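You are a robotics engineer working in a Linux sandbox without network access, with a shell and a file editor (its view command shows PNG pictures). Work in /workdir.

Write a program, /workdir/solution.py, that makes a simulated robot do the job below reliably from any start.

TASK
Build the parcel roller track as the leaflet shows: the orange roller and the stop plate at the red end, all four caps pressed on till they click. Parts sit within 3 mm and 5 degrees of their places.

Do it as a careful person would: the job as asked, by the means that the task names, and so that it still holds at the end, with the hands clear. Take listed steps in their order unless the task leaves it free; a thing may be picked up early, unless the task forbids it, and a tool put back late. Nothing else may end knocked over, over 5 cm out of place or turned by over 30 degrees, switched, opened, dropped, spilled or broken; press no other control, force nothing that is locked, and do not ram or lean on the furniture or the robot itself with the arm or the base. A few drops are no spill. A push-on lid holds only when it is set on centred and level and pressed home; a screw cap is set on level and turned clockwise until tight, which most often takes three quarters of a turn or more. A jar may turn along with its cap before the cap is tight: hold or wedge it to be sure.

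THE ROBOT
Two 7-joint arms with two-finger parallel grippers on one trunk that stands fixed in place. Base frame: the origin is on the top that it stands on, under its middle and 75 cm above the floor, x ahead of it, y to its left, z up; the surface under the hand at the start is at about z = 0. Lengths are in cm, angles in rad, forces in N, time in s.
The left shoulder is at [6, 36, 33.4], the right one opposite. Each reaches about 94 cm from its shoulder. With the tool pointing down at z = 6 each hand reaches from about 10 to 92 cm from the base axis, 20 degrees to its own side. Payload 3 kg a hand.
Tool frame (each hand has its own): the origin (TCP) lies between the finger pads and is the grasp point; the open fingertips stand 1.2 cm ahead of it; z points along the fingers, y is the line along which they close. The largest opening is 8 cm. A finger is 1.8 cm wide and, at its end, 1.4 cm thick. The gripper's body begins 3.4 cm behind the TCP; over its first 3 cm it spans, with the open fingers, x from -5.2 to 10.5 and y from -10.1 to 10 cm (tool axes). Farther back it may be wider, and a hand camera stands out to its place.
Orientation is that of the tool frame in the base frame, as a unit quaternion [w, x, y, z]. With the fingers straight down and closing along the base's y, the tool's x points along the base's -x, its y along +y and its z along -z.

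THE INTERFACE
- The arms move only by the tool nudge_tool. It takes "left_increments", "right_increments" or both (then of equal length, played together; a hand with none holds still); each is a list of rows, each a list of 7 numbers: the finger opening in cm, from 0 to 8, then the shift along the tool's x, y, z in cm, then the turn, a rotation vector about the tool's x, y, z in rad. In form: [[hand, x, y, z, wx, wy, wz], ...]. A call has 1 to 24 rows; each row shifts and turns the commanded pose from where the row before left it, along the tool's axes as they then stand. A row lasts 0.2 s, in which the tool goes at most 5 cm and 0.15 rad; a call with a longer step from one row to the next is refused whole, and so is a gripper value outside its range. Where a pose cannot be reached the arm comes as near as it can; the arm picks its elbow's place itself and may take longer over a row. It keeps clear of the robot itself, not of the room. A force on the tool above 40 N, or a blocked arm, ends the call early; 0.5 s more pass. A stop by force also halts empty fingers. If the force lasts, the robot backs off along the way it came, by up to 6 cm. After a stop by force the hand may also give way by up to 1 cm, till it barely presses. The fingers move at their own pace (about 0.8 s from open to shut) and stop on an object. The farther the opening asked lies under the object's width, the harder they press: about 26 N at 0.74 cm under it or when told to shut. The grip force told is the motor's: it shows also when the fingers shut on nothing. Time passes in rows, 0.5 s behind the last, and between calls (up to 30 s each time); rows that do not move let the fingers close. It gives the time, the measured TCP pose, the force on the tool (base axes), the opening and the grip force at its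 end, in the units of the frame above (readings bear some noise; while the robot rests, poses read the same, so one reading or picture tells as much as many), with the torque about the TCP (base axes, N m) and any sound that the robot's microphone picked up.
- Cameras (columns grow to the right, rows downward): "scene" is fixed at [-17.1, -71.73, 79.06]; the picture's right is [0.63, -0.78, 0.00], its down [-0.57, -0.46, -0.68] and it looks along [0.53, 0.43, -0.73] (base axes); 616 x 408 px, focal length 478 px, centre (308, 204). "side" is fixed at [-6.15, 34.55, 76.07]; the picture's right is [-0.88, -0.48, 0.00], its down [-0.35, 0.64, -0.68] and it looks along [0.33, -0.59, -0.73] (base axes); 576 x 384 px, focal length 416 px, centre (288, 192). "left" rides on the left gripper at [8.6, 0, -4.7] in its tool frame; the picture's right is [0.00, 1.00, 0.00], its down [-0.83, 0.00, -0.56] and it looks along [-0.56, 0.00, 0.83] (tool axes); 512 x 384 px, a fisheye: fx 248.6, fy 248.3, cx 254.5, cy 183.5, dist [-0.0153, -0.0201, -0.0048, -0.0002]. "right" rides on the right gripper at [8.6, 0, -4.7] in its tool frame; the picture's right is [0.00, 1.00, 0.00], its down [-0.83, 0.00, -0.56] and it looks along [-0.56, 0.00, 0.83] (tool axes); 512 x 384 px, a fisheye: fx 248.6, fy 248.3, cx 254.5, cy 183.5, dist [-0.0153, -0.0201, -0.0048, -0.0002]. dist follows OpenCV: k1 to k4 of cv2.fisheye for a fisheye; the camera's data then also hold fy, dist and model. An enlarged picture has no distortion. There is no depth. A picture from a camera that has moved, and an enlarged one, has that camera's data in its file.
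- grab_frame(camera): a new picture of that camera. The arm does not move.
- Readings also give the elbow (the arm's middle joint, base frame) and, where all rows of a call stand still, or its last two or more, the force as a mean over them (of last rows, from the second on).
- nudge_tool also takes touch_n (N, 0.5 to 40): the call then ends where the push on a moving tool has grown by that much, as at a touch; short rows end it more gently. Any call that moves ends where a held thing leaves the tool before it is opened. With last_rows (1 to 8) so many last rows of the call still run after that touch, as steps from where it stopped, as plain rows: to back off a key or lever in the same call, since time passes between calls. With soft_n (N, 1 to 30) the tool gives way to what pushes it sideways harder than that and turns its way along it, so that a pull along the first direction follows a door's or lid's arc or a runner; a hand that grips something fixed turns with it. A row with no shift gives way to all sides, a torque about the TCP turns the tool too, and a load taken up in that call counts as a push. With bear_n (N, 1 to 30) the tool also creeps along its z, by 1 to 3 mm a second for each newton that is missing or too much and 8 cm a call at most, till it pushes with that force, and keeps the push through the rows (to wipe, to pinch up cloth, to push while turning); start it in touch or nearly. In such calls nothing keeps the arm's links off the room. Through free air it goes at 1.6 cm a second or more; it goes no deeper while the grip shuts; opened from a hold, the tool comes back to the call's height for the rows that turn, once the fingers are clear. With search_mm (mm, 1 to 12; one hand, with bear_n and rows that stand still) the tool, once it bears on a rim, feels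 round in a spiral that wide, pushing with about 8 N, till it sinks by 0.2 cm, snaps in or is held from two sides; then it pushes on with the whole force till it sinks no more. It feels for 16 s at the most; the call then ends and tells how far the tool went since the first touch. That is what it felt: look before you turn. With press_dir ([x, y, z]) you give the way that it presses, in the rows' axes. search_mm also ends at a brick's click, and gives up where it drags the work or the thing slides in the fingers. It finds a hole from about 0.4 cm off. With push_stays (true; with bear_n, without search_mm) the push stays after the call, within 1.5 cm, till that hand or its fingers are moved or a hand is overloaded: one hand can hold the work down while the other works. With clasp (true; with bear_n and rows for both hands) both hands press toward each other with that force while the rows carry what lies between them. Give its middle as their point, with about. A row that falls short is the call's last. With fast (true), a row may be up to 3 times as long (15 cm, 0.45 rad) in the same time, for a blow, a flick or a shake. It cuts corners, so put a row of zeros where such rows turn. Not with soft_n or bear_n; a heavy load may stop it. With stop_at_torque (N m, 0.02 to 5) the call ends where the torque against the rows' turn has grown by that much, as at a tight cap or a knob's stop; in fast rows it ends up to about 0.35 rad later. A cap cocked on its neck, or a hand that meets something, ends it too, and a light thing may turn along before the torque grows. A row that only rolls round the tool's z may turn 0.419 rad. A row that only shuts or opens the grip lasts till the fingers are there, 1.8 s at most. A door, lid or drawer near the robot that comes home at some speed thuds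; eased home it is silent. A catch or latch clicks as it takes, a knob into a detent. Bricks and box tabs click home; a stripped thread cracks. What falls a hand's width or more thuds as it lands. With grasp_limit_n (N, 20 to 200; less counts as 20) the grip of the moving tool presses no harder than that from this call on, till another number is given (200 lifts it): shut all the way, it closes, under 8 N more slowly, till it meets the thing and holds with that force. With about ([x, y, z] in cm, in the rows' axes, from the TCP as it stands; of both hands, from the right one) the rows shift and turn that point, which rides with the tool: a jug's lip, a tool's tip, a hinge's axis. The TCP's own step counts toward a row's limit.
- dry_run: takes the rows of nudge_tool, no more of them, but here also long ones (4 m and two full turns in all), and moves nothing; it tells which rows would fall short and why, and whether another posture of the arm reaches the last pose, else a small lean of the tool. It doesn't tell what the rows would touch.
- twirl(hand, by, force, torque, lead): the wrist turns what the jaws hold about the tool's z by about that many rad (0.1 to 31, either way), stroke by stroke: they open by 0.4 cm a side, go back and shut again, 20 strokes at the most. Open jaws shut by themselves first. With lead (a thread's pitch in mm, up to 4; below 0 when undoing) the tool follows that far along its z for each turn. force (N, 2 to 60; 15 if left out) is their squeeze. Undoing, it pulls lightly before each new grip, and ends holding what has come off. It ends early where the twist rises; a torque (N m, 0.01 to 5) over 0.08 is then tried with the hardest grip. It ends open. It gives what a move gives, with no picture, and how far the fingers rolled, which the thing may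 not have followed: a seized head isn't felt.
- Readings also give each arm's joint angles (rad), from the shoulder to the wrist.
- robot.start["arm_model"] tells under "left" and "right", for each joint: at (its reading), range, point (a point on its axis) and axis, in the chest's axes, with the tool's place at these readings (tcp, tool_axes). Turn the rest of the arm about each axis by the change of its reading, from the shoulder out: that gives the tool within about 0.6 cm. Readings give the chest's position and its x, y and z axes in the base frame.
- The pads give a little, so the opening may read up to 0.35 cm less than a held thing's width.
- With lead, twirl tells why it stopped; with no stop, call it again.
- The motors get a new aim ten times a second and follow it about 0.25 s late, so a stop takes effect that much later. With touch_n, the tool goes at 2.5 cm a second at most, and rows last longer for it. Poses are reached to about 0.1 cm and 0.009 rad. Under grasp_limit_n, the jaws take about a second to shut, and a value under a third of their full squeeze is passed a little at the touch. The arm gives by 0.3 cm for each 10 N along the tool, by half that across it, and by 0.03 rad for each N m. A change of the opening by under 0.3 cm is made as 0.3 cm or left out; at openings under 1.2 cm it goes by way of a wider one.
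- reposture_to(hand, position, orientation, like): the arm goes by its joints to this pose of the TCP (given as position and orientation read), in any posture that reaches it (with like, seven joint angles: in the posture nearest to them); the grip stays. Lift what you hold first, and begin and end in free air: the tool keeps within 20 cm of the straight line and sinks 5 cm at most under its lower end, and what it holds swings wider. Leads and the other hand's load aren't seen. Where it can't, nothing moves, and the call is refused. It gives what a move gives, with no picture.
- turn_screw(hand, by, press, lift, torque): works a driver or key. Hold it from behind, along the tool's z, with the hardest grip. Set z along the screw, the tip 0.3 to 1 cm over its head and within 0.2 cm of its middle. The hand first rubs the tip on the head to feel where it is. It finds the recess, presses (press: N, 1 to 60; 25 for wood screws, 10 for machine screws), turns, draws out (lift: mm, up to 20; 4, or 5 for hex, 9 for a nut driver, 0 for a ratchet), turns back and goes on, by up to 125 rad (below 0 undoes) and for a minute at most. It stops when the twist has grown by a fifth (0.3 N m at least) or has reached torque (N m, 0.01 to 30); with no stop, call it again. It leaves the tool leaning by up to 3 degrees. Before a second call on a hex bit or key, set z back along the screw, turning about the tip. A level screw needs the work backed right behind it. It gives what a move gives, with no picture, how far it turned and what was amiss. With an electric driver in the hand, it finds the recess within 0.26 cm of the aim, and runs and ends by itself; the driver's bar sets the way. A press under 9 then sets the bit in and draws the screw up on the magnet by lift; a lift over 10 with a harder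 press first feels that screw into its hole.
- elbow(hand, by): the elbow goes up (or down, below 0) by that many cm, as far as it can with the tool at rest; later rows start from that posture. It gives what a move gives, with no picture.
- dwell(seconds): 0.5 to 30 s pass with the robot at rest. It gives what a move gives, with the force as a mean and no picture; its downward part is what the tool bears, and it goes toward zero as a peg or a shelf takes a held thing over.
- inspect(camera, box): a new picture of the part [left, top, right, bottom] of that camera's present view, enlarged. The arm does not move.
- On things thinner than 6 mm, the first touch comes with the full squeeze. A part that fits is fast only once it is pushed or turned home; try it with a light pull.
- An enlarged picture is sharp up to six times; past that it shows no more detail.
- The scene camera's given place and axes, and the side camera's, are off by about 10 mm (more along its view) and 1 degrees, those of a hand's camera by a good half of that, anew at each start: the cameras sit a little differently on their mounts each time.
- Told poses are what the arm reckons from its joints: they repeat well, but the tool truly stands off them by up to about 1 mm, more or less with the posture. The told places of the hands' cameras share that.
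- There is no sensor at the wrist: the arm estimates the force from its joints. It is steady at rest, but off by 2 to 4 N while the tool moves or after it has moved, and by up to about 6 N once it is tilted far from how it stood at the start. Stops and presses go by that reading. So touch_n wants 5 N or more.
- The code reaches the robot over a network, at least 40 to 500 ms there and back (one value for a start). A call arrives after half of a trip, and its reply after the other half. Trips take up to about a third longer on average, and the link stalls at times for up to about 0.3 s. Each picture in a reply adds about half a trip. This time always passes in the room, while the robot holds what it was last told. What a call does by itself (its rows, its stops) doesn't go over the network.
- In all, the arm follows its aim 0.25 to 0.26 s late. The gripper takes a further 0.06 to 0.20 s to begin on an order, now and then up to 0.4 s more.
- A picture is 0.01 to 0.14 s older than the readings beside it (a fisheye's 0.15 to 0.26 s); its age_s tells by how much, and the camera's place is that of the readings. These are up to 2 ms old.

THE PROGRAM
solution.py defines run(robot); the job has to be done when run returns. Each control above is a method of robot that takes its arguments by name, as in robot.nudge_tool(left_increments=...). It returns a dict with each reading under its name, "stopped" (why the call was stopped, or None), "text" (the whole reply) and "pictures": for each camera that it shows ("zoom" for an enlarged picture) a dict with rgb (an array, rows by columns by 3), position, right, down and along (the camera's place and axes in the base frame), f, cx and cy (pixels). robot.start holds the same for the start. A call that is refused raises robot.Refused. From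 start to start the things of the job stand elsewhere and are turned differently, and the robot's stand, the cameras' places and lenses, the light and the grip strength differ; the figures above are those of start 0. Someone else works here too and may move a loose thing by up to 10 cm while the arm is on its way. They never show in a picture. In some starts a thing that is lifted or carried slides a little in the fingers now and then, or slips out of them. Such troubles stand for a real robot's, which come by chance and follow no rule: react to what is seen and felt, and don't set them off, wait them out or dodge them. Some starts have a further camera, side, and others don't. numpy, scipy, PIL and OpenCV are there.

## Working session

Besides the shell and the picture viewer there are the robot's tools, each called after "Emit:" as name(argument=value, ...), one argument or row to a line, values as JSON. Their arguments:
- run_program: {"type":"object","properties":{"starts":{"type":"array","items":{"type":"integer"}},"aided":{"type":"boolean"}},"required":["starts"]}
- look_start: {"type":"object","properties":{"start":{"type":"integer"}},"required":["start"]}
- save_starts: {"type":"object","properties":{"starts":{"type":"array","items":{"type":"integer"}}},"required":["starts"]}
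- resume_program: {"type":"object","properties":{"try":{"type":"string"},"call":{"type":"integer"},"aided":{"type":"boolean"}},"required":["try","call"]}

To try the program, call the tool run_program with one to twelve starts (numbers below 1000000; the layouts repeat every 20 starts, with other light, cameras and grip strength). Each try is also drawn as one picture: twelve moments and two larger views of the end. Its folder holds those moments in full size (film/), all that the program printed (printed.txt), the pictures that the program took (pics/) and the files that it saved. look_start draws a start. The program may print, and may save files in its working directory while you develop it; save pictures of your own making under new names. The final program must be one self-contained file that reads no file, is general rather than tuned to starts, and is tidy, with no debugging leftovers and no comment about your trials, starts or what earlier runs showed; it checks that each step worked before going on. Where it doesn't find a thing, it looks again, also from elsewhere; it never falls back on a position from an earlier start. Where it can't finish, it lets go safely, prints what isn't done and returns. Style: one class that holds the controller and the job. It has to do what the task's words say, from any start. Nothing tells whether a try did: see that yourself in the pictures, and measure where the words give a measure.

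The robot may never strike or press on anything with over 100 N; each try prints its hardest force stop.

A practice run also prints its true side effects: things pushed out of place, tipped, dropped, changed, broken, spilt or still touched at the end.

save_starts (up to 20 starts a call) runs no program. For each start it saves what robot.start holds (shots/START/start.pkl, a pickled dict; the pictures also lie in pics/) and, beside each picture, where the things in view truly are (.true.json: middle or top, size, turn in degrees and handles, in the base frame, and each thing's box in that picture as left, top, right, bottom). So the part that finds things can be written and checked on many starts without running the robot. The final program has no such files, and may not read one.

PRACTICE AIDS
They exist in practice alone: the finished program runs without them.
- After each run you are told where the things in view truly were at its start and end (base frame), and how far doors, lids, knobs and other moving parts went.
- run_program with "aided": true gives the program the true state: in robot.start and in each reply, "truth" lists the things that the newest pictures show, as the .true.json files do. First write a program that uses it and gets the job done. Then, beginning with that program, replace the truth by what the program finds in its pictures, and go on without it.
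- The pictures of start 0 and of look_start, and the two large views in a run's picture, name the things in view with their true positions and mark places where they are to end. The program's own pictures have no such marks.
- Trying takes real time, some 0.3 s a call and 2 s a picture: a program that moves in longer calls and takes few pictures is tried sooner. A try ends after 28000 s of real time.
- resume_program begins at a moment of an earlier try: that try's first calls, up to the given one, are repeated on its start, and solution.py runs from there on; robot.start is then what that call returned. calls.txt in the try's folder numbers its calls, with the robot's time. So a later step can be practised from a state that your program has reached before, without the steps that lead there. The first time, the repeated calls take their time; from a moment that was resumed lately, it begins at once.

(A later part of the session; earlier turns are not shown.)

Emit:
run_program(
  starts=[19,20,21,25,31,32,33,34,35,38],
  aided=true,
)

```text
start 19: the program ran to its end; ended at 877 s after 562 calls; force stops 0; side effects: none; picture: runs/031_start19/film.png
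truly, at the start (base frame, cm): slotted rail middle [29.8, -4.0, 2.0], turned 0.0 degrees; yellow guide bar middle [29.8, 6.4, 1.7], turned 0.0 degrees; slotted rail middle [29.8, 1.2, 2.0], turned 0.0 degrees; yellow guide bar middle [29.8, 11.6, 1.7], turned 0.0 degrees; blue roller middle [22.4, -45.6, 2.1], turned -90.0 degrees; blue roller middle [22.4, -58.6, 2.1], turned -90.0 degrees; blue roller middle [37.2, -45.6, 2.1], turned -90.0 degrees; blue roller middle [37.2, -52.1, 2.1], turned -90.0 degrees; orange brake roller middle [22.4, -52.1, 2.1], turned -90.0 degrees; red stop plate middle [40.3, -13.5, 3.9], turned 0.0 degrees; green ramp middle [39.2, -33.0, 2.2], turned 0.0 degrees; push cap middle [36.7, -12.6, 1.5], turned 138.0 degrees; push cap middle [35.6, -21.3, 1.5], turned -2.0 degrees; push cap middle [34.3, -29.8, 1.5], turned -22.0 degrees; push cap middle [34.2, -39.4, 1.5], turned 128.0 degrees; track leaflet middle [55.2, -24.0, 13.3], turned -90.0 degrees
truly, at the end (base frame, cm): slotted rail middle [17.8, -24.1, 2.8], turned -90.0 degrees; yellow guide bar middle [17.8, -23.9, 5.3], turned 90.0 degrees; slotted rail middle [29.5, -24.1, 2.8], turned -90.0 degrees; yellow guide bar middle [29.5, -24.1, 5.3], turned -90.0 degrees; blue roller middle [23.7, -15.5, 3.3], turned -90.0 degrees; blue roller middle [23.7, -24.1, 3.3], turned -90.0 degrees; blue roller middle [23.6, -19.8, 3.3], turned -90.0 degrees; blue roller middle [23.6, -28.4, 3.3], turned -90.0 degrees; orange brake roller middle [23.7, -32.7, 3.3], turned -90.0 degrees; red stop plate middle [23.7, -35.6, 4.5], turned -90.0 degrees; green ramp middle [23.7, -11.4, 3.0], turned -90.0 degrees; push cap middle [17.9, -10.6, 7.3], turned -171.0 degrees; push cap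 middle [29.5, -37.4, 7.3], turned -43.0 degrees; push cap middle [29.5, -10.6, 7.3], turned 59.0 degrees; push cap middle [17.9, -37.4, 7.3], turned 166.0 degrees; washcloth middle [23.0, -79.8, 2.2], its own corners [[21.9, -84.6, 0.3], [29.1, -75.8, 0.3], [19.6, -77.7, 3.9], [13.7, -86.8, 0.3]], 28% lying open
done 15 /15

start 20: the program ran to its end; ended at 1228 s after 790 calls; force stops 0; side effects: none; picture: runs/031_start20/film.png
truly, at the start (base frame, cm): slotted rail middle [29.8, -4.0, 2.0], turned 0.0 degrees; yellow guide bar middle [29.8, 6.4, 1.7], turned 0.0 degrees; slotted rail middle [29.8, 1.2, 2.0], turned 0.0 degrees; yellow guide bar middle [29.8, 11.6, 1.7], turned 0.0 degrees; blue roller middle [22.4, -45.6, 2.1], turned -90.0 degrees; blue roller middle [22.4, -58.6, 2.1], turned -90.0 degrees; blue roller middle [37.2, -45.6, 2.1], turned -90.0 degrees; blue roller middle [37.2, -52.1, 2.1], turned -90.0 degrees; orange brake roller middle [22.4, -52.1, 2.1], turned -90.0 degrees; red stop plate middle [40.3, -13.5, 3.9], turned 0.0 degrees; green ramp middle [39.2, -33.0, 2.2], turned 0.0 degrees; push cap middle [34.8, -10.0, 1.5], turned -90.0 degrees; push cap middle [36.8, -21.0, 1.5], turned 55.0 degrees; push cap middle [34.8, -32.5, 1.5], turned -90.0 degrees; push cap middle [33.6, -35.8, 1.5], turned 94.0 degrees; track leaflet middle [55.2, -24.0, 13.3], turned -90.0 degrees
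truly, at the end (base frame, cm): slotted rail middle [17.8, -24.1, 2.8], turned -90.0 degrees; yellow guide bar middle [17.7, -24.1, 5.3], turned 90.0 degrees; slotted rail middle [29.5, -24.1, 2.8], turned -90.0 degrees; yellow guide bar middle [29.5, -24.0, 5.3], turned -90.0 degrees; blue roller middle [23.6, -15.5, 3.3], turned -90.0 degrees; blue roller middle [23.7, -24.1, 3.3], turned -90.0 degrees; blue roller middle [23.6, -19.8, 3.3], turned -90.0 degrees; blue roller middle [23.6, -28.4, 3.3], turned -90.0 degrees; orange brake roller middle [23.7, -32.7, 3.3], turned -90.0 degrees; red stop plate middle [23.6, -35.7, 4.5], turned -90.0 degrees; green ramp middle [23.6, -11.3, 3.0], turned -90.0 degrees; push cap middle [29.4, -10.6, 7.3], turned -102.0 degrees; push cap middle [17.8, -10.6, 7.3], turned 115.0 degrees; push cap middle [17.8, -37.4, 7.3], turned -84.0 degrees; push cap middle [29.4, -37.4, 7.3], turned 53.0 degrees; washcloth middle [23.0, -79.8, 2.2], its own corners [[21.9, -84.6, 0.3], [29.1, -75.8, 0.3], [19.6, -77.7, 3.9], [13.7, -86.8, 0.3]], 28% lying open
done 15 /15 travel #453 the part slipped in the fingers; pick #668 the part is no longer where it was 0.00/-63;

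start 21: the program ran to its end; ended at 872 s after 573 calls; force stops 0; side effects: none; picture: runs/031_start21/film.png
truly, at the start (base frame, cm): slotted rail middle [29.8, -4.0, 2.0], turned 0.0 degrees; yellow guide bar middle [29.8, 6.4, 1.7], turned 0.0 degrees; slotted rail middle [29.8, 1.2, 2.0], turned 0.0 degrees; yellow guide bar middle [36.4, 11.9, 1.7], turned 1.0 degrees; blue roller middle [22.4, -45.6, 2.1], turned -90.0 degrees; blue roller middle [22.4, -58.6, 2.1], turned -90.0 degrees; blue roller middle [37.2, -45.6, 2.1], turned -90.0 degrees; blue roller middle [37.2, -52.1, 2.1], turned -90.0 degrees; orange brake roller middle [22.4, -52.1, 2.1], turned -90.0 degrees; red stop plate middle [40.3, -13.5, 3.9], turned 0.0 degrees; green ramp middle [39.2, -33.0, 2.2], turned 0.0 degrees; push cap middle [34.4, -7.0, 1.5], turned -178.0 degrees; push cap middle [36.8, -18.1, 1.5], turned 14.0 degrees; push cap middle [34.8, -32.5, 1.5], turned -90.0 degrees; push cap middle [34.8, -38.0, 1.5], turned -90.0 degrees; track leaflet middle [55.2, -24.0, 13.3], turned -90.0 degrees
truly, at the end (base frame, cm): slotted rail middle [17.8, -24.0, 2.8], turned -90.0 degrees; yellow guide bar middle [29.5, -24.0, 5.3], turned -90.0 degrees; slotted rail middle [29.4, -24.0, 2.8], turned -90.0 degrees; yellow guide bar middle [17.7, -24.0, 5.3], turned 90.0 degrees; blue roller middle [23.6, -15.4, 3.3], turned -90.0 degrees; blue roller middle [23.6, -19.7, 3.3], turned -90.0 degrees; blue roller middle [23.6, -24.0, 3.3], turned -90.0 degrees; blue roller middle [23.6, -28.3, 3.3], turned -90.0 degrees; orange brake roller middle [23.6, -32.6, 3.3], turned -90.0 degrees; red stop plate middle [23.6, -35.5, 4.5], turned -90.0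 degrees; green ramp middle [23.6, -11.3, 3.0], turned -90.0 degrees; push cap middle [17.8, -37.4, 7.3], turned 122.0 degrees; push cap middle [17.8, -10.6, 7.3], turned 73.0 degrees; push cap middle [29.4, -37.4, 7.3], turned -131.0 degrees; push cap middle [29.4, -10.6, 7.3], turned 0.0 degrees; washcloth middle [23.0, -79.8, 2.2], its own corners [[21.9, -84.6, 0.3], [29.1, -75.8, 0.3], [19.6, -77.7, 3.9], [13.7, -86.8, 0.3]], 28% lying open
truly, parts that move: right drawer of the table slides from 0 (shut) to 310 (open) mm: 0 at the start, 0 to 0 on the way, 0 at the end
done 15 /15

start 25: the program ran to its end; ended at 1233 s after 844 calls; force stops 0; side effects: none; picture: runs/031_start25/film.png
truly, at the start (base frame, cm): slotted rail middle [29.8, -4.0, 2.0], turned 0.0 degrees; yellow guide bar middle [29.8, 6.4, 1.7], turned 0.0 degrees; slotted rail middle [29.8, 1.2, 2.0], turned 0.0 degrees; yellow guide bar middle [39.8, 13.2, 1.7], turned 165.0 degrees; blue roller middle [22.4, -45.6, 2.1], turned -90.0 degrees; blue roller middle [22.4, -58.6, 2.1], turned -90.0 degrees; blue roller middle [37.2, -45.6, 2.1], turned -90.0 degrees; blue roller middle [37.2, -52.1, 2.1], turned -90.0 degrees; orange brake roller middle [22.4, -52.1, 2.1], turned -90.0 degrees; red stop plate middle [40.3, -13.5, 3.9], turned 0.0 degrees; green ramp middle [39.2, -33.0, 2.2], turned 0.0 degrees; push cap middle [34.9, -8.0, 1.5], turned -111.0 degrees; push cap middle [35.8, -22.2, 1.5], turned -65.0 degrees; push cap middle [34.8, -32.5, 1.5], turned -90.0 degrees; push cap middle [34.8, -38.0, 1.5], turned -90.0 degrees; track leaflet middle [55.2, -24.0, 13.3], turned -90.0 degrees
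truly, at the end (base frame, cm): slotted rail middle [17.8, -24.0, 2.8], turned -90.0 degrees; yellow guide bar middle [29.5, -24.1, 5.3], turned -90.0 degrees; slotted rail middle [29.5, -24.0, 2.8], turned -90.0 degrees; yellow guide bar middle [17.8, -24.1, 5.3], turned 90.0 degrees; blue roller middle [23.6, -15.4, 3.3], turned -90.0 degrees; blue roller middle [23.7, -24.0, 3.3], turned -90.0 degrees; blue roller middle [23.6, -19.7, 3.3], turned -90.0 degrees; blue roller middle [23.7, -28.4, 3.3], turned -90.0 degrees; orange brake roller middle [23.7, -32.6, 3.3], turned -90.0 degrees; red stop plate middle [23.6, -35.6, 4.5], turned -90.0 degrees; green ramp middle [23.7, -11.3, 3.0], turned -90.0 degrees; push cap middle [17.8, -10.6, 7.3], turned -116.0 degrees; push cap middle [17.8, -37.4, 7.3], turned -125.0 degrees; push cap middle [29.4, -37.4, 7.3], turned -130.0 degrees; push cap middle [29.4, -10.6, 7.3], turned -1.0 degrees; washcloth middle [23.0, -79.8, 2.2], its own corners [[21.9, -84.6, 0.3], [29.1, -75.8, 0.3], [19.6, -77.7, 3.9], [13.7, -86.8, 0.3]], 28% lying open
done 15 /15 travel #130 the part slipped in the fingers; close_on #347 the part is not between the fingers; pick #385 the part could not be lifted; travel #427 the part slipped in the fingers; travel #529 there is no free way;

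start 31: the program ran to its end; ended at 940 s after 610 calls; force stops 0; side effects: none; picture: runs/031_start31/film.png
truly, at the start (base frame, cm): slotted rail middle [29.8, -4.0, 2.0], turned 0.0 degrees; yellow guide bar middle [29.8, 6.4, 1.7], turned 0.0 degrees; slotted rail middle [29.8, 1.2, 2.0], turned 0.0 degrees; yellow guide bar middle [35.0, 14.6, 1.7], turned -6.0 degrees; blue roller middle [22.4, -45.6, 2.1], turned -90.0 degrees; blue roller middle [22.4, -58.6, 2.1], turned -90.0 degrees; blue roller middle [37.2, -45.6, 2.1], turned -90.0 degrees; blue roller middle [37.2, -52.1, 2.1], turned -90.0 degrees; orange brake roller middle [22.4, -52.1, 2.1], turned -90.0 degrees; red stop plate middle [40.3, -13.5, 3.9], turned 0.0 degrees; green ramp middle [39.2, -33.0, 2.2], turned 0.0 degrees; push cap middle [37.1, -11.1, 1.5], turned -38.0 degrees; push cap middle [34.8, -15.5, 1.5], turned -90.0 degrees; push cap middle [34.8, -32.5, 1.5], turned -90.0 degrees; push cap middle [34.8, -38.0, 1.5], turned -90.0 degrees; track leaflet middle [55.2, -24.0, 13.3], turned -90.0 degrees
truly, at the end (base frame, cm): slotted rail middle [17.8, -24.1, 2.8], turned -90.0 degrees; yellow guide bar middle [29.5, -24.0, 5.3], turned 90.0 degrees; slotted rail middle [29.5, -24.0, 2.8], turned -90.0 degrees; yellow guide bar middle [17.8, -24.0, 5.3], turned -90.0 degrees; blue roller middle [23.6, -15.5, 3.3], turned -90.0 degrees; blue roller middle [23.7, -19.8, 3.3], turned -90.0 degrees; blue roller middle [23.7, -24.0, 3.3], turned -90.0 degrees; blue roller middle [23.6, -28.4, 3.3], turned -90.0 degrees; orange brake roller middle [23.7, -32.7, 3.3], turned -90.0 degrees; red stop plate middle [23.7, -35.6, 4.5], turned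 -90.0 degrees; green ramp middle [23.6, -11.4, 3.0], turned -90.0 degrees; push cap middle [17.8, -10.6, 7.3], turned 21.0 degrees; push cap middle [29.4, -37.4, 7.3], turned -130.0 degrees; push cap middle [29.4, -10.6, 7.3], turned -20.0 degrees; push cap middle [17.8, -37.4, 7.3], turned -11.0 degrees; washcloth middle [23.0, -79.8, 2.2], its own corners [[21.9, -84.6, 0.3], [29.1, -75.8, 0.3], [19.6, -77.7, 3.9], [13.7, -86.8, 0.3]], 28% lying open
done 15 /15 pick #404 the part is no longer where it was 0.00/-189;

start 32: the program ran to its end; ended at 822 s after 568 calls; force stops 2, the hardest at 54 N; side effects: none; picture: runs/031_start32/film.png
truly, at the start (base frame, cm): slotted rail middle [29.8, -4.0, 2.0], turned 0.0 degrees; yellow guide bar middle [29.8, 6.4, 1.7], turned 0.0 degrees; slotted rail middle [29.8, 1.2, 2.0], turned 0.0 degrees; yellow guide bar middle [29.8, 11.6, 1.7], turned 0.0 degrees; blue roller middle [22.4, -45.6, 2.1], turned -90.0 degrees; blue roller middle [22.4, -58.6, 2.1], turned -90.0 degrees; blue roller middle [37.2, -45.6, 2.1], turned -90.0 degrees; blue roller middle [37.2, -52.1, 2.1], turned -90.0 degrees; orange brake roller middle [22.4, -52.1, 2.1], turned -90.0 degrees; red stop plate middle [40.3, -13.5, 3.9], turned 0.0 degrees; green ramp middle [39.2, -33.0, 2.2], turned 0.0 degrees; push cap middle [35.9, -12.4, 1.5], turned -156.0 degrees; push cap middle [35.4, -18.5, 1.5], turned -4.0 degrees; push cap middle [34.8, -32.5, 1.5], turned -90.0 degrees; push cap middle [34.8, -38.0, 1.5], turned -90.0 degrees; track leaflet middle [55.2, -24.0, 13.3], turned -90.0 degrees
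truly, at the end (base frame, cm): slotted rail middle [17.4, -24.1, 2.8], turned -92.0 degrees; yellow guide bar middle [17.4, -23.9, 5.3], turned 88.0 degrees; slotted rail middle [29.1, -24.4, 2.8], turned -92.0 degrees; yellow guide bar middle [29.1, -24.3, 5.3], turned -92.0 degrees; blue roller middle [23.5, -15.7, 3.3], turned -92.0 degrees; blue roller middle [23.3, -20.0, 3.3], turned -91.0 degrees; blue roller middle [23.2, -24.2, 3.3], turned -91.0 degrees; blue roller middle [23.1, -28.5, 3.3], turned -92.0 degrees; orange brake roller middle [23.0, -32.8, 3.3], turned -92.0 degrees; red stop plate middle [23.0, -35.8, 4.5], turned -92.0 degrees; green ramp middle [23.7, -11.5, 3.0], turned -91.0 degrees; push cap middle [17.8, -10.6, 7.3], turned -118.0 degrees; push cap middle [28.7, -37.7, 7.3], turned -47.0 degrees; push cap middle [29.4, -10.9, 7.3], turned -22.0 degrees; push cap middle [17.1, -37.4, 7.3], turned -41.0 degrees; washcloth middle [23.0, -79.8, 2.2], its own corners [[21.9, -84.6, 0.3], [29.1, -75.8, 0.3], [19.6, -77.7, 3.9], [13.7, -86.8, 0.3]], 28% lying open
done 15 /15

start 33: the program ran to its end; ended at 905 s after 565 calls; force stops 0; side effects: none; picture: runs/031_start33/film.png
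truly, at the start (base frame, cm): slotted rail middle [29.8, -4.0, 2.0], turned 0.0 degrees; yellow guide bar middle [29.8, 6.4, 1.7], turned 0.0 degrees; slotted rail middle [29.8, 1.2, 2.0], turned 0.0 degrees; yellow guide bar middle [29.6, 14.4, 1.7], turned 172.0 degrees; blue roller middle [22.4, -45.6, 2.1], turned -90.0 degrees; blue roller middle [22.4, -58.6, 2.1], turned -90.0 degrees; blue roller middle [37.2, -45.6, 2.1], turned -90.0 degrees; blue roller middle [37.2, -52.1, 2.1], turned -90.0 degrees; orange brake roller middle [22.4, -52.1, 2.1], turned -90.0 degrees; red stop plate middle [40.3, -13.5, 3.9], turned 0.0 degrees; green ramp middle [39.2, -33.0, 2.2], turned 0.0 degrees; push cap middle [34.8, -10.0, 1.5], turned -90.0 degrees; push cap middle [34.2, -17.0, 1.5], turned 171.0 degrees; push cap middle [33.7, -34.5, 1.5], turned 75.0 degrees; push cap middle [34.8, -38.0, 1.5], turned -90.0 degrees; track leaflet middle [55.2, -24.0, 13.3], turned -90.0 degrees
truly, at the end (base frame, cm): slotted rail middle [17.8, -24.1, 2.8], turned -90.0 degrees; yellow guide bar middle [29.5, -24.0, 5.3], turned -90.0 degrees; slotted rail middle [29.5, -24.1, 2.8], turned -90.0 degrees; yellow guide bar middle [17.8, -24.0, 5.3], turned 90.0 degrees; blue roller middle [23.6, -15.5, 3.3], turned -90.0 degrees; blue roller middle [23.7, -19.8, 3.3], turned -90.0 degrees; blue roller middle [23.8, -24.1, 3.3], turned -90.0 degrees; blue roller middle [23.6, -28.4, 3.3], turned -90.0 degrees; orange brake roller middle [23.7, -32.7, 3.3], turned -90.0 degrees; red stop plate middle [23.6, -35.6, 4.5], turned -90.0 degrees; green ramp middle [23.6, -11.4, 3.0], turned -90.0 degrees; push cap middle [17.8, -37.4, 7.3], turned -170.0 degrees; push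 cap middle [17.8, -10.6, 7.3], turned -109.0 degrees; push cap middle [29.4, -10.6, 7.3], turned 164.0 degrees; push cap middle [29.4, -37.4, 7.3], turned -92.0 degrees; washcloth middle [23.0, -79.8, 2.2], its own corners [[21.9, -84.6, 0.3], [29.1, -75.8, 0.3], [19.6, -77.7, 3.9], [13.7, -86.8, 0.3]], 28% lying open
done 15 /15

start 34: the program ran to its end; ended at 799 s after 568 calls; force stops 0; side effects: none; picture: runs/031_start34/film.png
truly, at the start (base frame, cm): slotted rail middle [29.8, -4.0, 2.0], turned 0.0 degrees; yellow guide bar middle [29.8, 6.4, 1.7], turned 0.0 degrees; slotted rail middle [29.8, 1.2, 2.0], turned 0.0 degrees; yellow guide bar middle [38.8, 15.0, 1.7], turned 7.0 degrees; blue roller middle [22.4, -45.6, 2.1], turned -90.0 degrees; blue roller middle [22.4, -58.6, 2.1], turned -90.0 degrees; blue roller middle [37.2, -45.6, 2.1], turned -90.0 degrees; blue roller middle [37.2, -52.1, 2.1], turned -90.0 degrees; orange brake roller middle [22.4, -52.1, 2.1], turned -90.0 degrees; red stop plate middle [40.3, -13.5, 3.9], turned 0.0 degrees; green ramp middle [39.2, -33.0, 2.2], turned 0.0 degrees; push cap middle [34.8, -10.0, 1.5], turned -90.0 degrees; push cap middle [34.8, -15.5, 1.5], turned -90.0 degrees; push cap middle [33.7, -30.2, 1.5], turned -171.0 degrees; push cap middle [34.8, -38.0, 1.5], turned -90.0 degrees; track leaflet middle [55.2, -24.0, 13.3], turned -90.0 degrees
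truly, at the end (base frame, cm): slotted rail middle [17.8, -24.1, 2.8], turned -90.0 degrees; yellow guide bar middle [17.8, -24.0, 5.3], turned 90.0 degrees; slotted rail middle [29.5, -24.1, 2.8], turned 90.0 degrees; yellow guide bar middle [29.5, -24.0, 5.3], turned 90.0 degrees; blue roller middle [23.7, -15.5, 3.3], turned -90.0 degrees; blue roller middle [23.7, -24.1, 3.3], turned -90.0 degrees; blue roller middle [23.7, -19.8, 3.3], turned -90.0 degrees; blue roller middle [23.6, -28.4, 3.3], turned -90.0 degrees; orange brake roller middle [23.6, -32.7, 3.3], turned -90.0 degrees; red stop plate middle [23.6, -35.7, 4.5], turned -90.0 degrees; green ramp middle [23.8, -11.4, 3.0], turned -90.0 degrees; push cap middle [17.8, -37.4, 7.3], turned -170.0 degrees; push cap middle [17.8, -10.6, 7.3], turned -21.0 degrees; push cap middle [29.4, -37.4, 7.3], turned 150.0 degrees; push cap middle [29.4, -10.6, 7.3], turned 0.0 degrees; washcloth middle [23.0, -79.8, 2.2], its own corners [[21.9, -84.6, 0.3], [29.1, -75.8, 0.3], [19.6, -77.7, 3.9], [13.7, -86.8, 0.3]], 28% lying open
done 15 /15

start 35: the program ran to its end; ended at 720 s after 574 calls; force stops 0; side effects: none; picture: runs/031_start35/film.png
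truly, at the start (base frame, cm): slotted rail middle [27.4, -3.3, 2.0], turned 176.0 degrees; yellow guide bar middle [29.8, 6.4, 1.7], turned 0.0 degrees; slotted rail middle [29.8, 1.2, 2.0], turned 0.0 degrees; yellow guide bar middle [32.9, 9.8, 1.7], turned 177.0 degrees; blue roller middle [22.4, -45.6, 2.1], turned -90.0 degrees; blue roller middle [22.4, -58.6, 2.1], turned -90.0 degrees; blue roller middle [37.2, -45.6, 2.1], turned -90.0 degrees; blue roller middle [37.2, -52.1, 2.1], turned -90.0 degrees; orange brake roller middle [22.4, -52.1, 2.1], turned -90.0 degrees; red stop plate middle [40.3, -13.5, 3.9], turned 0.0 degrees; green ramp middle [39.2, -33.0, 2.2], turned 0.0 degrees; push cap middle [34.0, -9.4, 1.5], turned -173.0 degrees; push cap middle [34.8, -15.5, 1.5], turned -90.0 degrees; push cap middle [33.9, -32.9, 1.5], turned -157.0 degrees; push cap middle [34.8, -38.0, 1.5], turned -90.0 degrees; track leaflet middle [55.2, -24.0, 13.3], turned -90.0 degrees
truly, at the end (base frame, cm): slotted rail middle [17.8, -24.0, 2.8], turned -90.0 degrees; yellow guide bar middle [17.7, -24.0, 5.3], turned -90.0 degrees; slotted rail middle [29.5, -24.0, 2.8], turned -90.0 degrees; yellow guide bar middle [29.5, -24.0, 5.3], turned 90.0 degrees; blue roller middle [23.6, -15.4, 3.3], turned -90.0 degrees; blue roller middle [23.6, -19.7, 3.3], turned -90.0 degrees; blue roller middle [23.7, -24.0, 3.3], turned -90.0 degrees; blue roller middle [23.7, -28.2, 3.3], turned -90.0 degrees; orange brake roller middle [23.6, -32.6, 3.3], turned -90.0 degrees; red stop plate middle [23.6, -35.6, 4.5], turned -90.0 degrees; green ramp middle [23.7, -11.3, 3.0], turned -90.0 degrees; push cap middle [17.8, -37.4, 7.3], turned 157.0 degrees; push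 cap middle [17.8, -10.6, 7.3], turned -20.0 degrees; push cap middle [29.4, -10.6, 7.3], turned -66.0 degrees; push cap middle [29.4, -37.4, 7.3], turned -130.0 degrees; washcloth middle [23.0, -79.8, 2.2], its own corners [[21.9, -84.6, 0.3], [29.1, -75.8, 0.3], [19.6, -77.7, 3.9], [13.7, -86.8, 0.3]], 28% lying open
done 15 /15

start 38: the program ran to its end; ended at 1311 s after 853 calls; force stops 1, the hardest at 40 N; side effects: none; picture: runs/031_start38/film.png
truly, at the start (base frame, cm): slotted rail middle [29.8, -4.0, 2.0], turned 0.0 degrees; yellow guide bar middle [32.4, 7.4, 1.7], turned -174.0 degrees; slotted rail middle [29.8, 1.2, 2.0], turned 0.0 degrees; yellow guide bar middle [29.8, 11.6, 1.7], turned 0.0 degrees; blue roller middle [22.4, -45.6, 2.1], turned -90.0 degrees; blue roller middle [22.4, -58.6, 2.1], turned -90.0 degrees; blue roller middle [37.2, -45.6, 2.1], turned -90.0 degrees; blue roller middle [37.2, -52.1, 2.1], turned -90.0 degrees; orange brake roller middle [22.4, -52.1, 2.1], turned -90.0 degrees; red stop plate middle [40.3, -13.5, 3.9], turned 0.0 degrees; green ramp middle [39.2, -33.0, 2.2], turned 0.0 degrees; push cap middle [34.8, -10.0, 1.5], turned -90.0 degrees; push cap middle [34.8, -15.5, 1.5], turned -90.0 degrees; push cap middle [34.8, -32.5, 1.5], turned -90.0 degrees; push cap middle [34.1, -40.1, 1.5], turned 41.0 degrees; track leaflet middle [55.2, -24.0, 13.3], turned -90.0 degrees
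truly, at the end (base frame, cm): slotted rail middle [17.8, -24.1, 2.8], turned -90.0 degrees; yellow guide bar middle [29.5, -24.0, 5.3], turned -90.0 degrees; slotted rail middle [29.5, -24.1, 2.8], turned -90.0 degrees; yellow guide bar middle [17.8, -24.0, 5.3], turned -90.0 degrees; blue roller middle [23.6, -15.5, 3.3], turned -90.0 degrees; blue roller middle [23.7, -24.1, 3.3], turned -90.0 degrees; blue roller middle [23.6, -19.8, 3.3], turned -90.0 degrees; blue roller middle [23.6, -28.4, 3.3], turned -90.0 degrees; orange brake roller middle [23.6, -32.7, 3.3], turned -90.0 degrees; red stop plate middle [23.6, -35.7, 4.5], turned -90.0 degrees; green ramp middle [23.6, -11.4, 3.0], turned -90.0 degrees; push cap middle [17.8, -37.4, 7.3], turned -170.0 degrees; push cap middle [17.8, -10.6, 7.3], turned -20.0 degrees; push cap middle [29.4, -37.4, 7.3], turned -123.0 degrees; push cap middle [29.4, -10.6, 7.3], turned 120.0 degrees; washcloth middle [23.0, -79.8, 2.2], its own corners [[21.9, -84.6, 0.3], [29.1, -75.8, 0.3], [19.6, -77.7, 3.9], [13.7, -86.8, 0.3]], 28% lying open
done 15 /15 pick #303 the part is no longer where it was 0.05/-157; pick #340 the part could not be lifted; pick #383 the part slipped in the fingers; pick #426 the part slipped in the fingers; pick #469 the part could not be lifted; pick #512 the part slipped in the fingers; pick #555 the part slipped in the fingers;
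```

```bash
cd /workdir && grep -B7 -A3 'passed its limit' runs/031_start32/log.txt | sed -E 's/ J\[[^]]*\]//; s/ \(the readings are from after the stop\)//; s/stopped in row ([0-9]+) \(right hand\): the force on the tool/row \1/' | grep -v ' dry ' | cut -c1-200; echo; grep -E '^(find_fallen ramp|workable_plan.*ramp|!!)|  #(33[6-9]|340|38[0-3]|59[5-8]) ' runs/031_start38/log.txt | sed -E 's/ J\[[^]]*\]//; s/ \([0-9.]+s\)//' | cut -c1-215
```

```text
  #501 719s R[30.97 -38.58 10.61][-40 30 -0] F[-0 -1 -0] op1.91 
locate_held 1.00/52 1.00/52 0.99/102 cap[30.88 -38.36 9.85] y-40.0 t1.0 slid[-0.05 0.09 0.10][0.0 -0.7 -0.0] T[30.7, -38.4, 9.8] y-45.0 t1 
locate_track 0.75/258 0.75/258 0.83/213 [23.75 -23.98 1.40] y-89.9 t0.2 
  #506 723s R[29.64 -37.61 9.62][-40 31 0] F[1 -2 0] op1.91 
  #507 724s R[29.74 -37.50 9.75][-40 31 -1] F[1 -2 0] op1.91 
  #508 726s R[29.86 -37.53 9.14][-40 31 -1] F[1 -0 2] op1.91 stopped in row 5 (right hand): TOUCH
  #509 728s R[29.86 -37.54 9.14][-40 31 -1] F[0 -0 1] op1.91 stopped in row 3 (right hand): TOUCH
  #510 734s R[29.20 -37.93 7.72][-39 33 -1] F[-4 -1 7] op1.92 the right tool went since the first touch: [-0.68, -0.4, -1.43] heard: snap row 4 passed its limit at 54 N
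  #511 736s R[29.04 -38.00 7.68][-39 33 -1] F[-4 -1 8] op1.91 the right tool went since the first touch: [-0.15, -0.07, -0.01] row 4 passed its limit at 47 N
put_on_pin True h-0.35 ['snap'] 
  #512 738s R[29.04 -38.00 7.68][-39 33 -1] F[-0 -2 -0] op2.41 
  #513 740s R[29.09 -38.03 12.67][-39 33 -1] F[1 -3 -1] op2.41 

workable_plan right ramp[39.19 -33.04 2.12] y-90.4 t0.0 cost 8.4 take[39.18 -29.54 2.80][90 -0 -6] put[27.19 -11.29 5.75][-0 0 -0] hold[-3.50 0.00 0.45][180 -0 0] 
!! pick #303 the part is no longer where it was 0.05/-157
find_fallen ramp True ramp[41.06 -26.72 2.51] y-90.1 t1.6 T[41.0, -26.8, 2.2] y0.0 t0
workable_plan right ramp[41.06 -26.72 2.51] y-90.1 t1.6 cost 9.5 take[40.97 -24.65 3.46][90 -1 -11] put[25.79 -11.29 5.75][-0 0 -0] hold[-2.10 0.00 0.45][180 -0 0] 
  #337 486s R[40.91 -24.74 6.70][90 -1 -11] F[-1 1 3] op5.68 
  #338 489s R[40.94 -24.74 3.17][90 -1 -12] F[-1 1 2] op5.68 
  #339 491s R[40.91 -24.73 3.28][90 -1 -11] F[-1 2 6] op4.42 
  #340 492s R[40.92 -24.72 3.93][90 -1 -11] F[0 -1 8] op3.67 stopped in row 3 (right hand): the force on the tool passed its limit at 40 N (the readings are from after the stop)
!! pick #340 the part could not be lifted 
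find_fallen ramp True ramp[40.79 -26.87 2.26] y-88.8 t0.4 T[40.7, -26.9, 2.2] y1.0 t0
workable_plan right ramp[40.79 -26.87 2.26] y-88.8 t0.4 cost 9.9 take[40.65 -24.77 3.16][91 -0 -12] put[25.79 -11.29 5.75][-0 0 -0] hold[-2.10 0.00 0.45][180 -0 0] 
  #380 557s R[40.61 -24.85 6.57][91 -0 -12] F[-1 0 1] op5.71 
  #381 560s R[40.65 -24.74 3.24][91 -0 -12] F[-0 -1 2] op5.71 
  #382 561s R[40.63 -24.77 3.29][91 -0 -11] F[0 -1 6] op4.42 
  #383 563s R[40.72 -24.81 4.87][91 0 -12] F[-5 -0 12] op0.00 stopped in row 3 (right hand): the held thing left the tool
!! pick #383 the part slipped in the fingers 
find_fallen ramp True ramp[40.51 -27.10 2.23] y-89.4 t0.2 T[40.5, -27.1, 2.2] y1.0 t0
workable_plan right ramp[40.51 -27.10 2.23] y-89.4 t0.2 cost 9.7 take[40.39 -25.00 3.14][91 -0 -12] put[25.79 -11.29 5.75][-0 0 -0] hold[-2.10 0.00 0.45][180 -0 0]
!! pick #426 the part slipped in the fingers 
find_fallen ramp True ramp[40.15 -27.12 2.28] y-89.4 t0.2 T[40.1, -27.1, 2.2] y1.0 t0
workable_plan right ramp[40.15 -27.12 2.28] y-89.4 t0.2 cost 8.2 take[40.08 -25.72 3.07][91 -0 -9] put[25.09 -11.29 5.75][-0 0 -0] hold[-1.40 0.00 0.45][180 -0 0]
!! pick #469 the part could not be lifted 
find_fallen ramp True ramp[39.92 -27.09 2.66] y-88.8 t0.8 T[39.9, -27.1, 2.2] y2.0 t0
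workable_plan right ramp[39.92 -27.09 2.66] y-88.8 t0.8 cost 7.2 take[39.82 -25.69 3.45][91 -0 -10] put[25.09 -11.29 5.75][-0 0 -0] hold[-1.40 0.00 0.45][180 -0 0]
!! pick #512 the part slipped in the fingers 
find_fallen ramp True ramp[39.60 -27.09 2.57] y-89.7 t1.8 T[39.6, -27.2, 2.2] y0.0 t0
workable_plan right ramp[39.60 -27.09 2.57] y-89.7 t1.8 cost 6.9 take[39.57 -25.71 3.29][90 -2 -6] put[25.09 -11.29 5.75][-0 0 -0] hold[-1.40 0.00 0.45][180 -0 0]
!! pick #555 the part slipped in the fingers 
find_fallen ramp True ramp[39.20 -27.25 2.27] y-90.0 t0.1 T[39.1, -27.2, 2.2] y0.0 t0
workable_plan right ramp[39.20 -27.25 2.27] y-90.0 t0.1 cost 6.8 take[39.17 -25.15 2.95][90 -0 -6] put[25.79 -11.29 5.75][-0 0 -0] hold[-2.10 0.00 0.45][180 -0 0]
  #595 907s R[39.14 -25.22 6.39][90 -0 -6] F[-1 -0 2] op5.57 
  #596 910s R[39.14 -25.11 2.88][90 -0 -6] F[-1 0 1] op5.57 
  #597 912s R[39.13 -25.15 3.08][90 -0 -6] F[-0 1 7] op4.20 
  #598 914s R[39.11 -25.16 5.42][90 -0 -6] F[-1 0 -1] op4.17 
```

```bash
cd /workdir && cp -r src old/src_031 2>/dev/null; ls; wc -l src/*.py; cat mk.sh; cat tr.sh; cat ctx.sh
```

```text
ba1.py
cal.pkl
cal0.npy
cal0.pkl
cal6.pkl
cal_s0.pkl
ctx.sh
ed.py
fd2.py
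fd3.py
fitdim.py
fl.py
kin.py
lg.sh
lib0.py
lib1.py
m1.py
m2.py
m3.py
m4.py
main.py
mk.sh
mkd.sh
mont.py
o1.txt
o2.txt
ob.py
off.py
old
pics
pr.sh
rp.py
runs
shots
solution.py
src
start0
t.py
t1.py
t10.py
t11.py
t12.py
t13.py
t14.py
t15.py
t16.py
t17.py
t18.py
t19.py
t2.py
t20.py
t21.py
t22.py
t23.py
t24.py
t25.py
t26.py
t27.py
t28.py
t3.py
t4.py
t5.py
t6.py
t7.py
t8.py
t9.py
tfind.py
tr.sh
v
vt.py
   351 src/a_geo.py
   255 src/b_vis.py
   322 src/c_find.py
  1131 src/d_job.py
    26 src/drops.py
    86 src/z_dev.py
  2171 total
#!/bin/bash
cd /workdir; cat src/a_geo.py src/b_vis.py src/c_find.py src/d_job.py > main.py; if [ "$1" = final ]; then cp main.py solution.py; else cat main.py src/z_dev.py > solution.py; fi; python -c "
import time;t=time.time();import solution;print('import',round(time.time()-t,1))"
#!/bin/bash
# tr.sh run : trouble lines only
grep -E '^(DROP|!!|forget|survey|find_fallen|press_home|push_along|cpu|plan_handover [lr]|The track|Not done|Stopped|Trace)' runs/$1/log.txt | grep -v 'the part slipped in the fingers\|forget attempt' | sed -E 's/ \([0-9.]+s\)//; s/ hold\[.*//' | cut -c1-${W:-150} | uniq | head -${N:-40}
#!/bin/bash
# ctx.sh run : context round the troubles
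grep -n -B${B:-7} -A${A:-1} -m${M:-4} '^!!' runs/$1/log.txt | grep -v "^--" | sed -E 's/ J\[[^]]*\]//; s/^[0-9]+[-:]//' | cut -c1-${W:-230}
```

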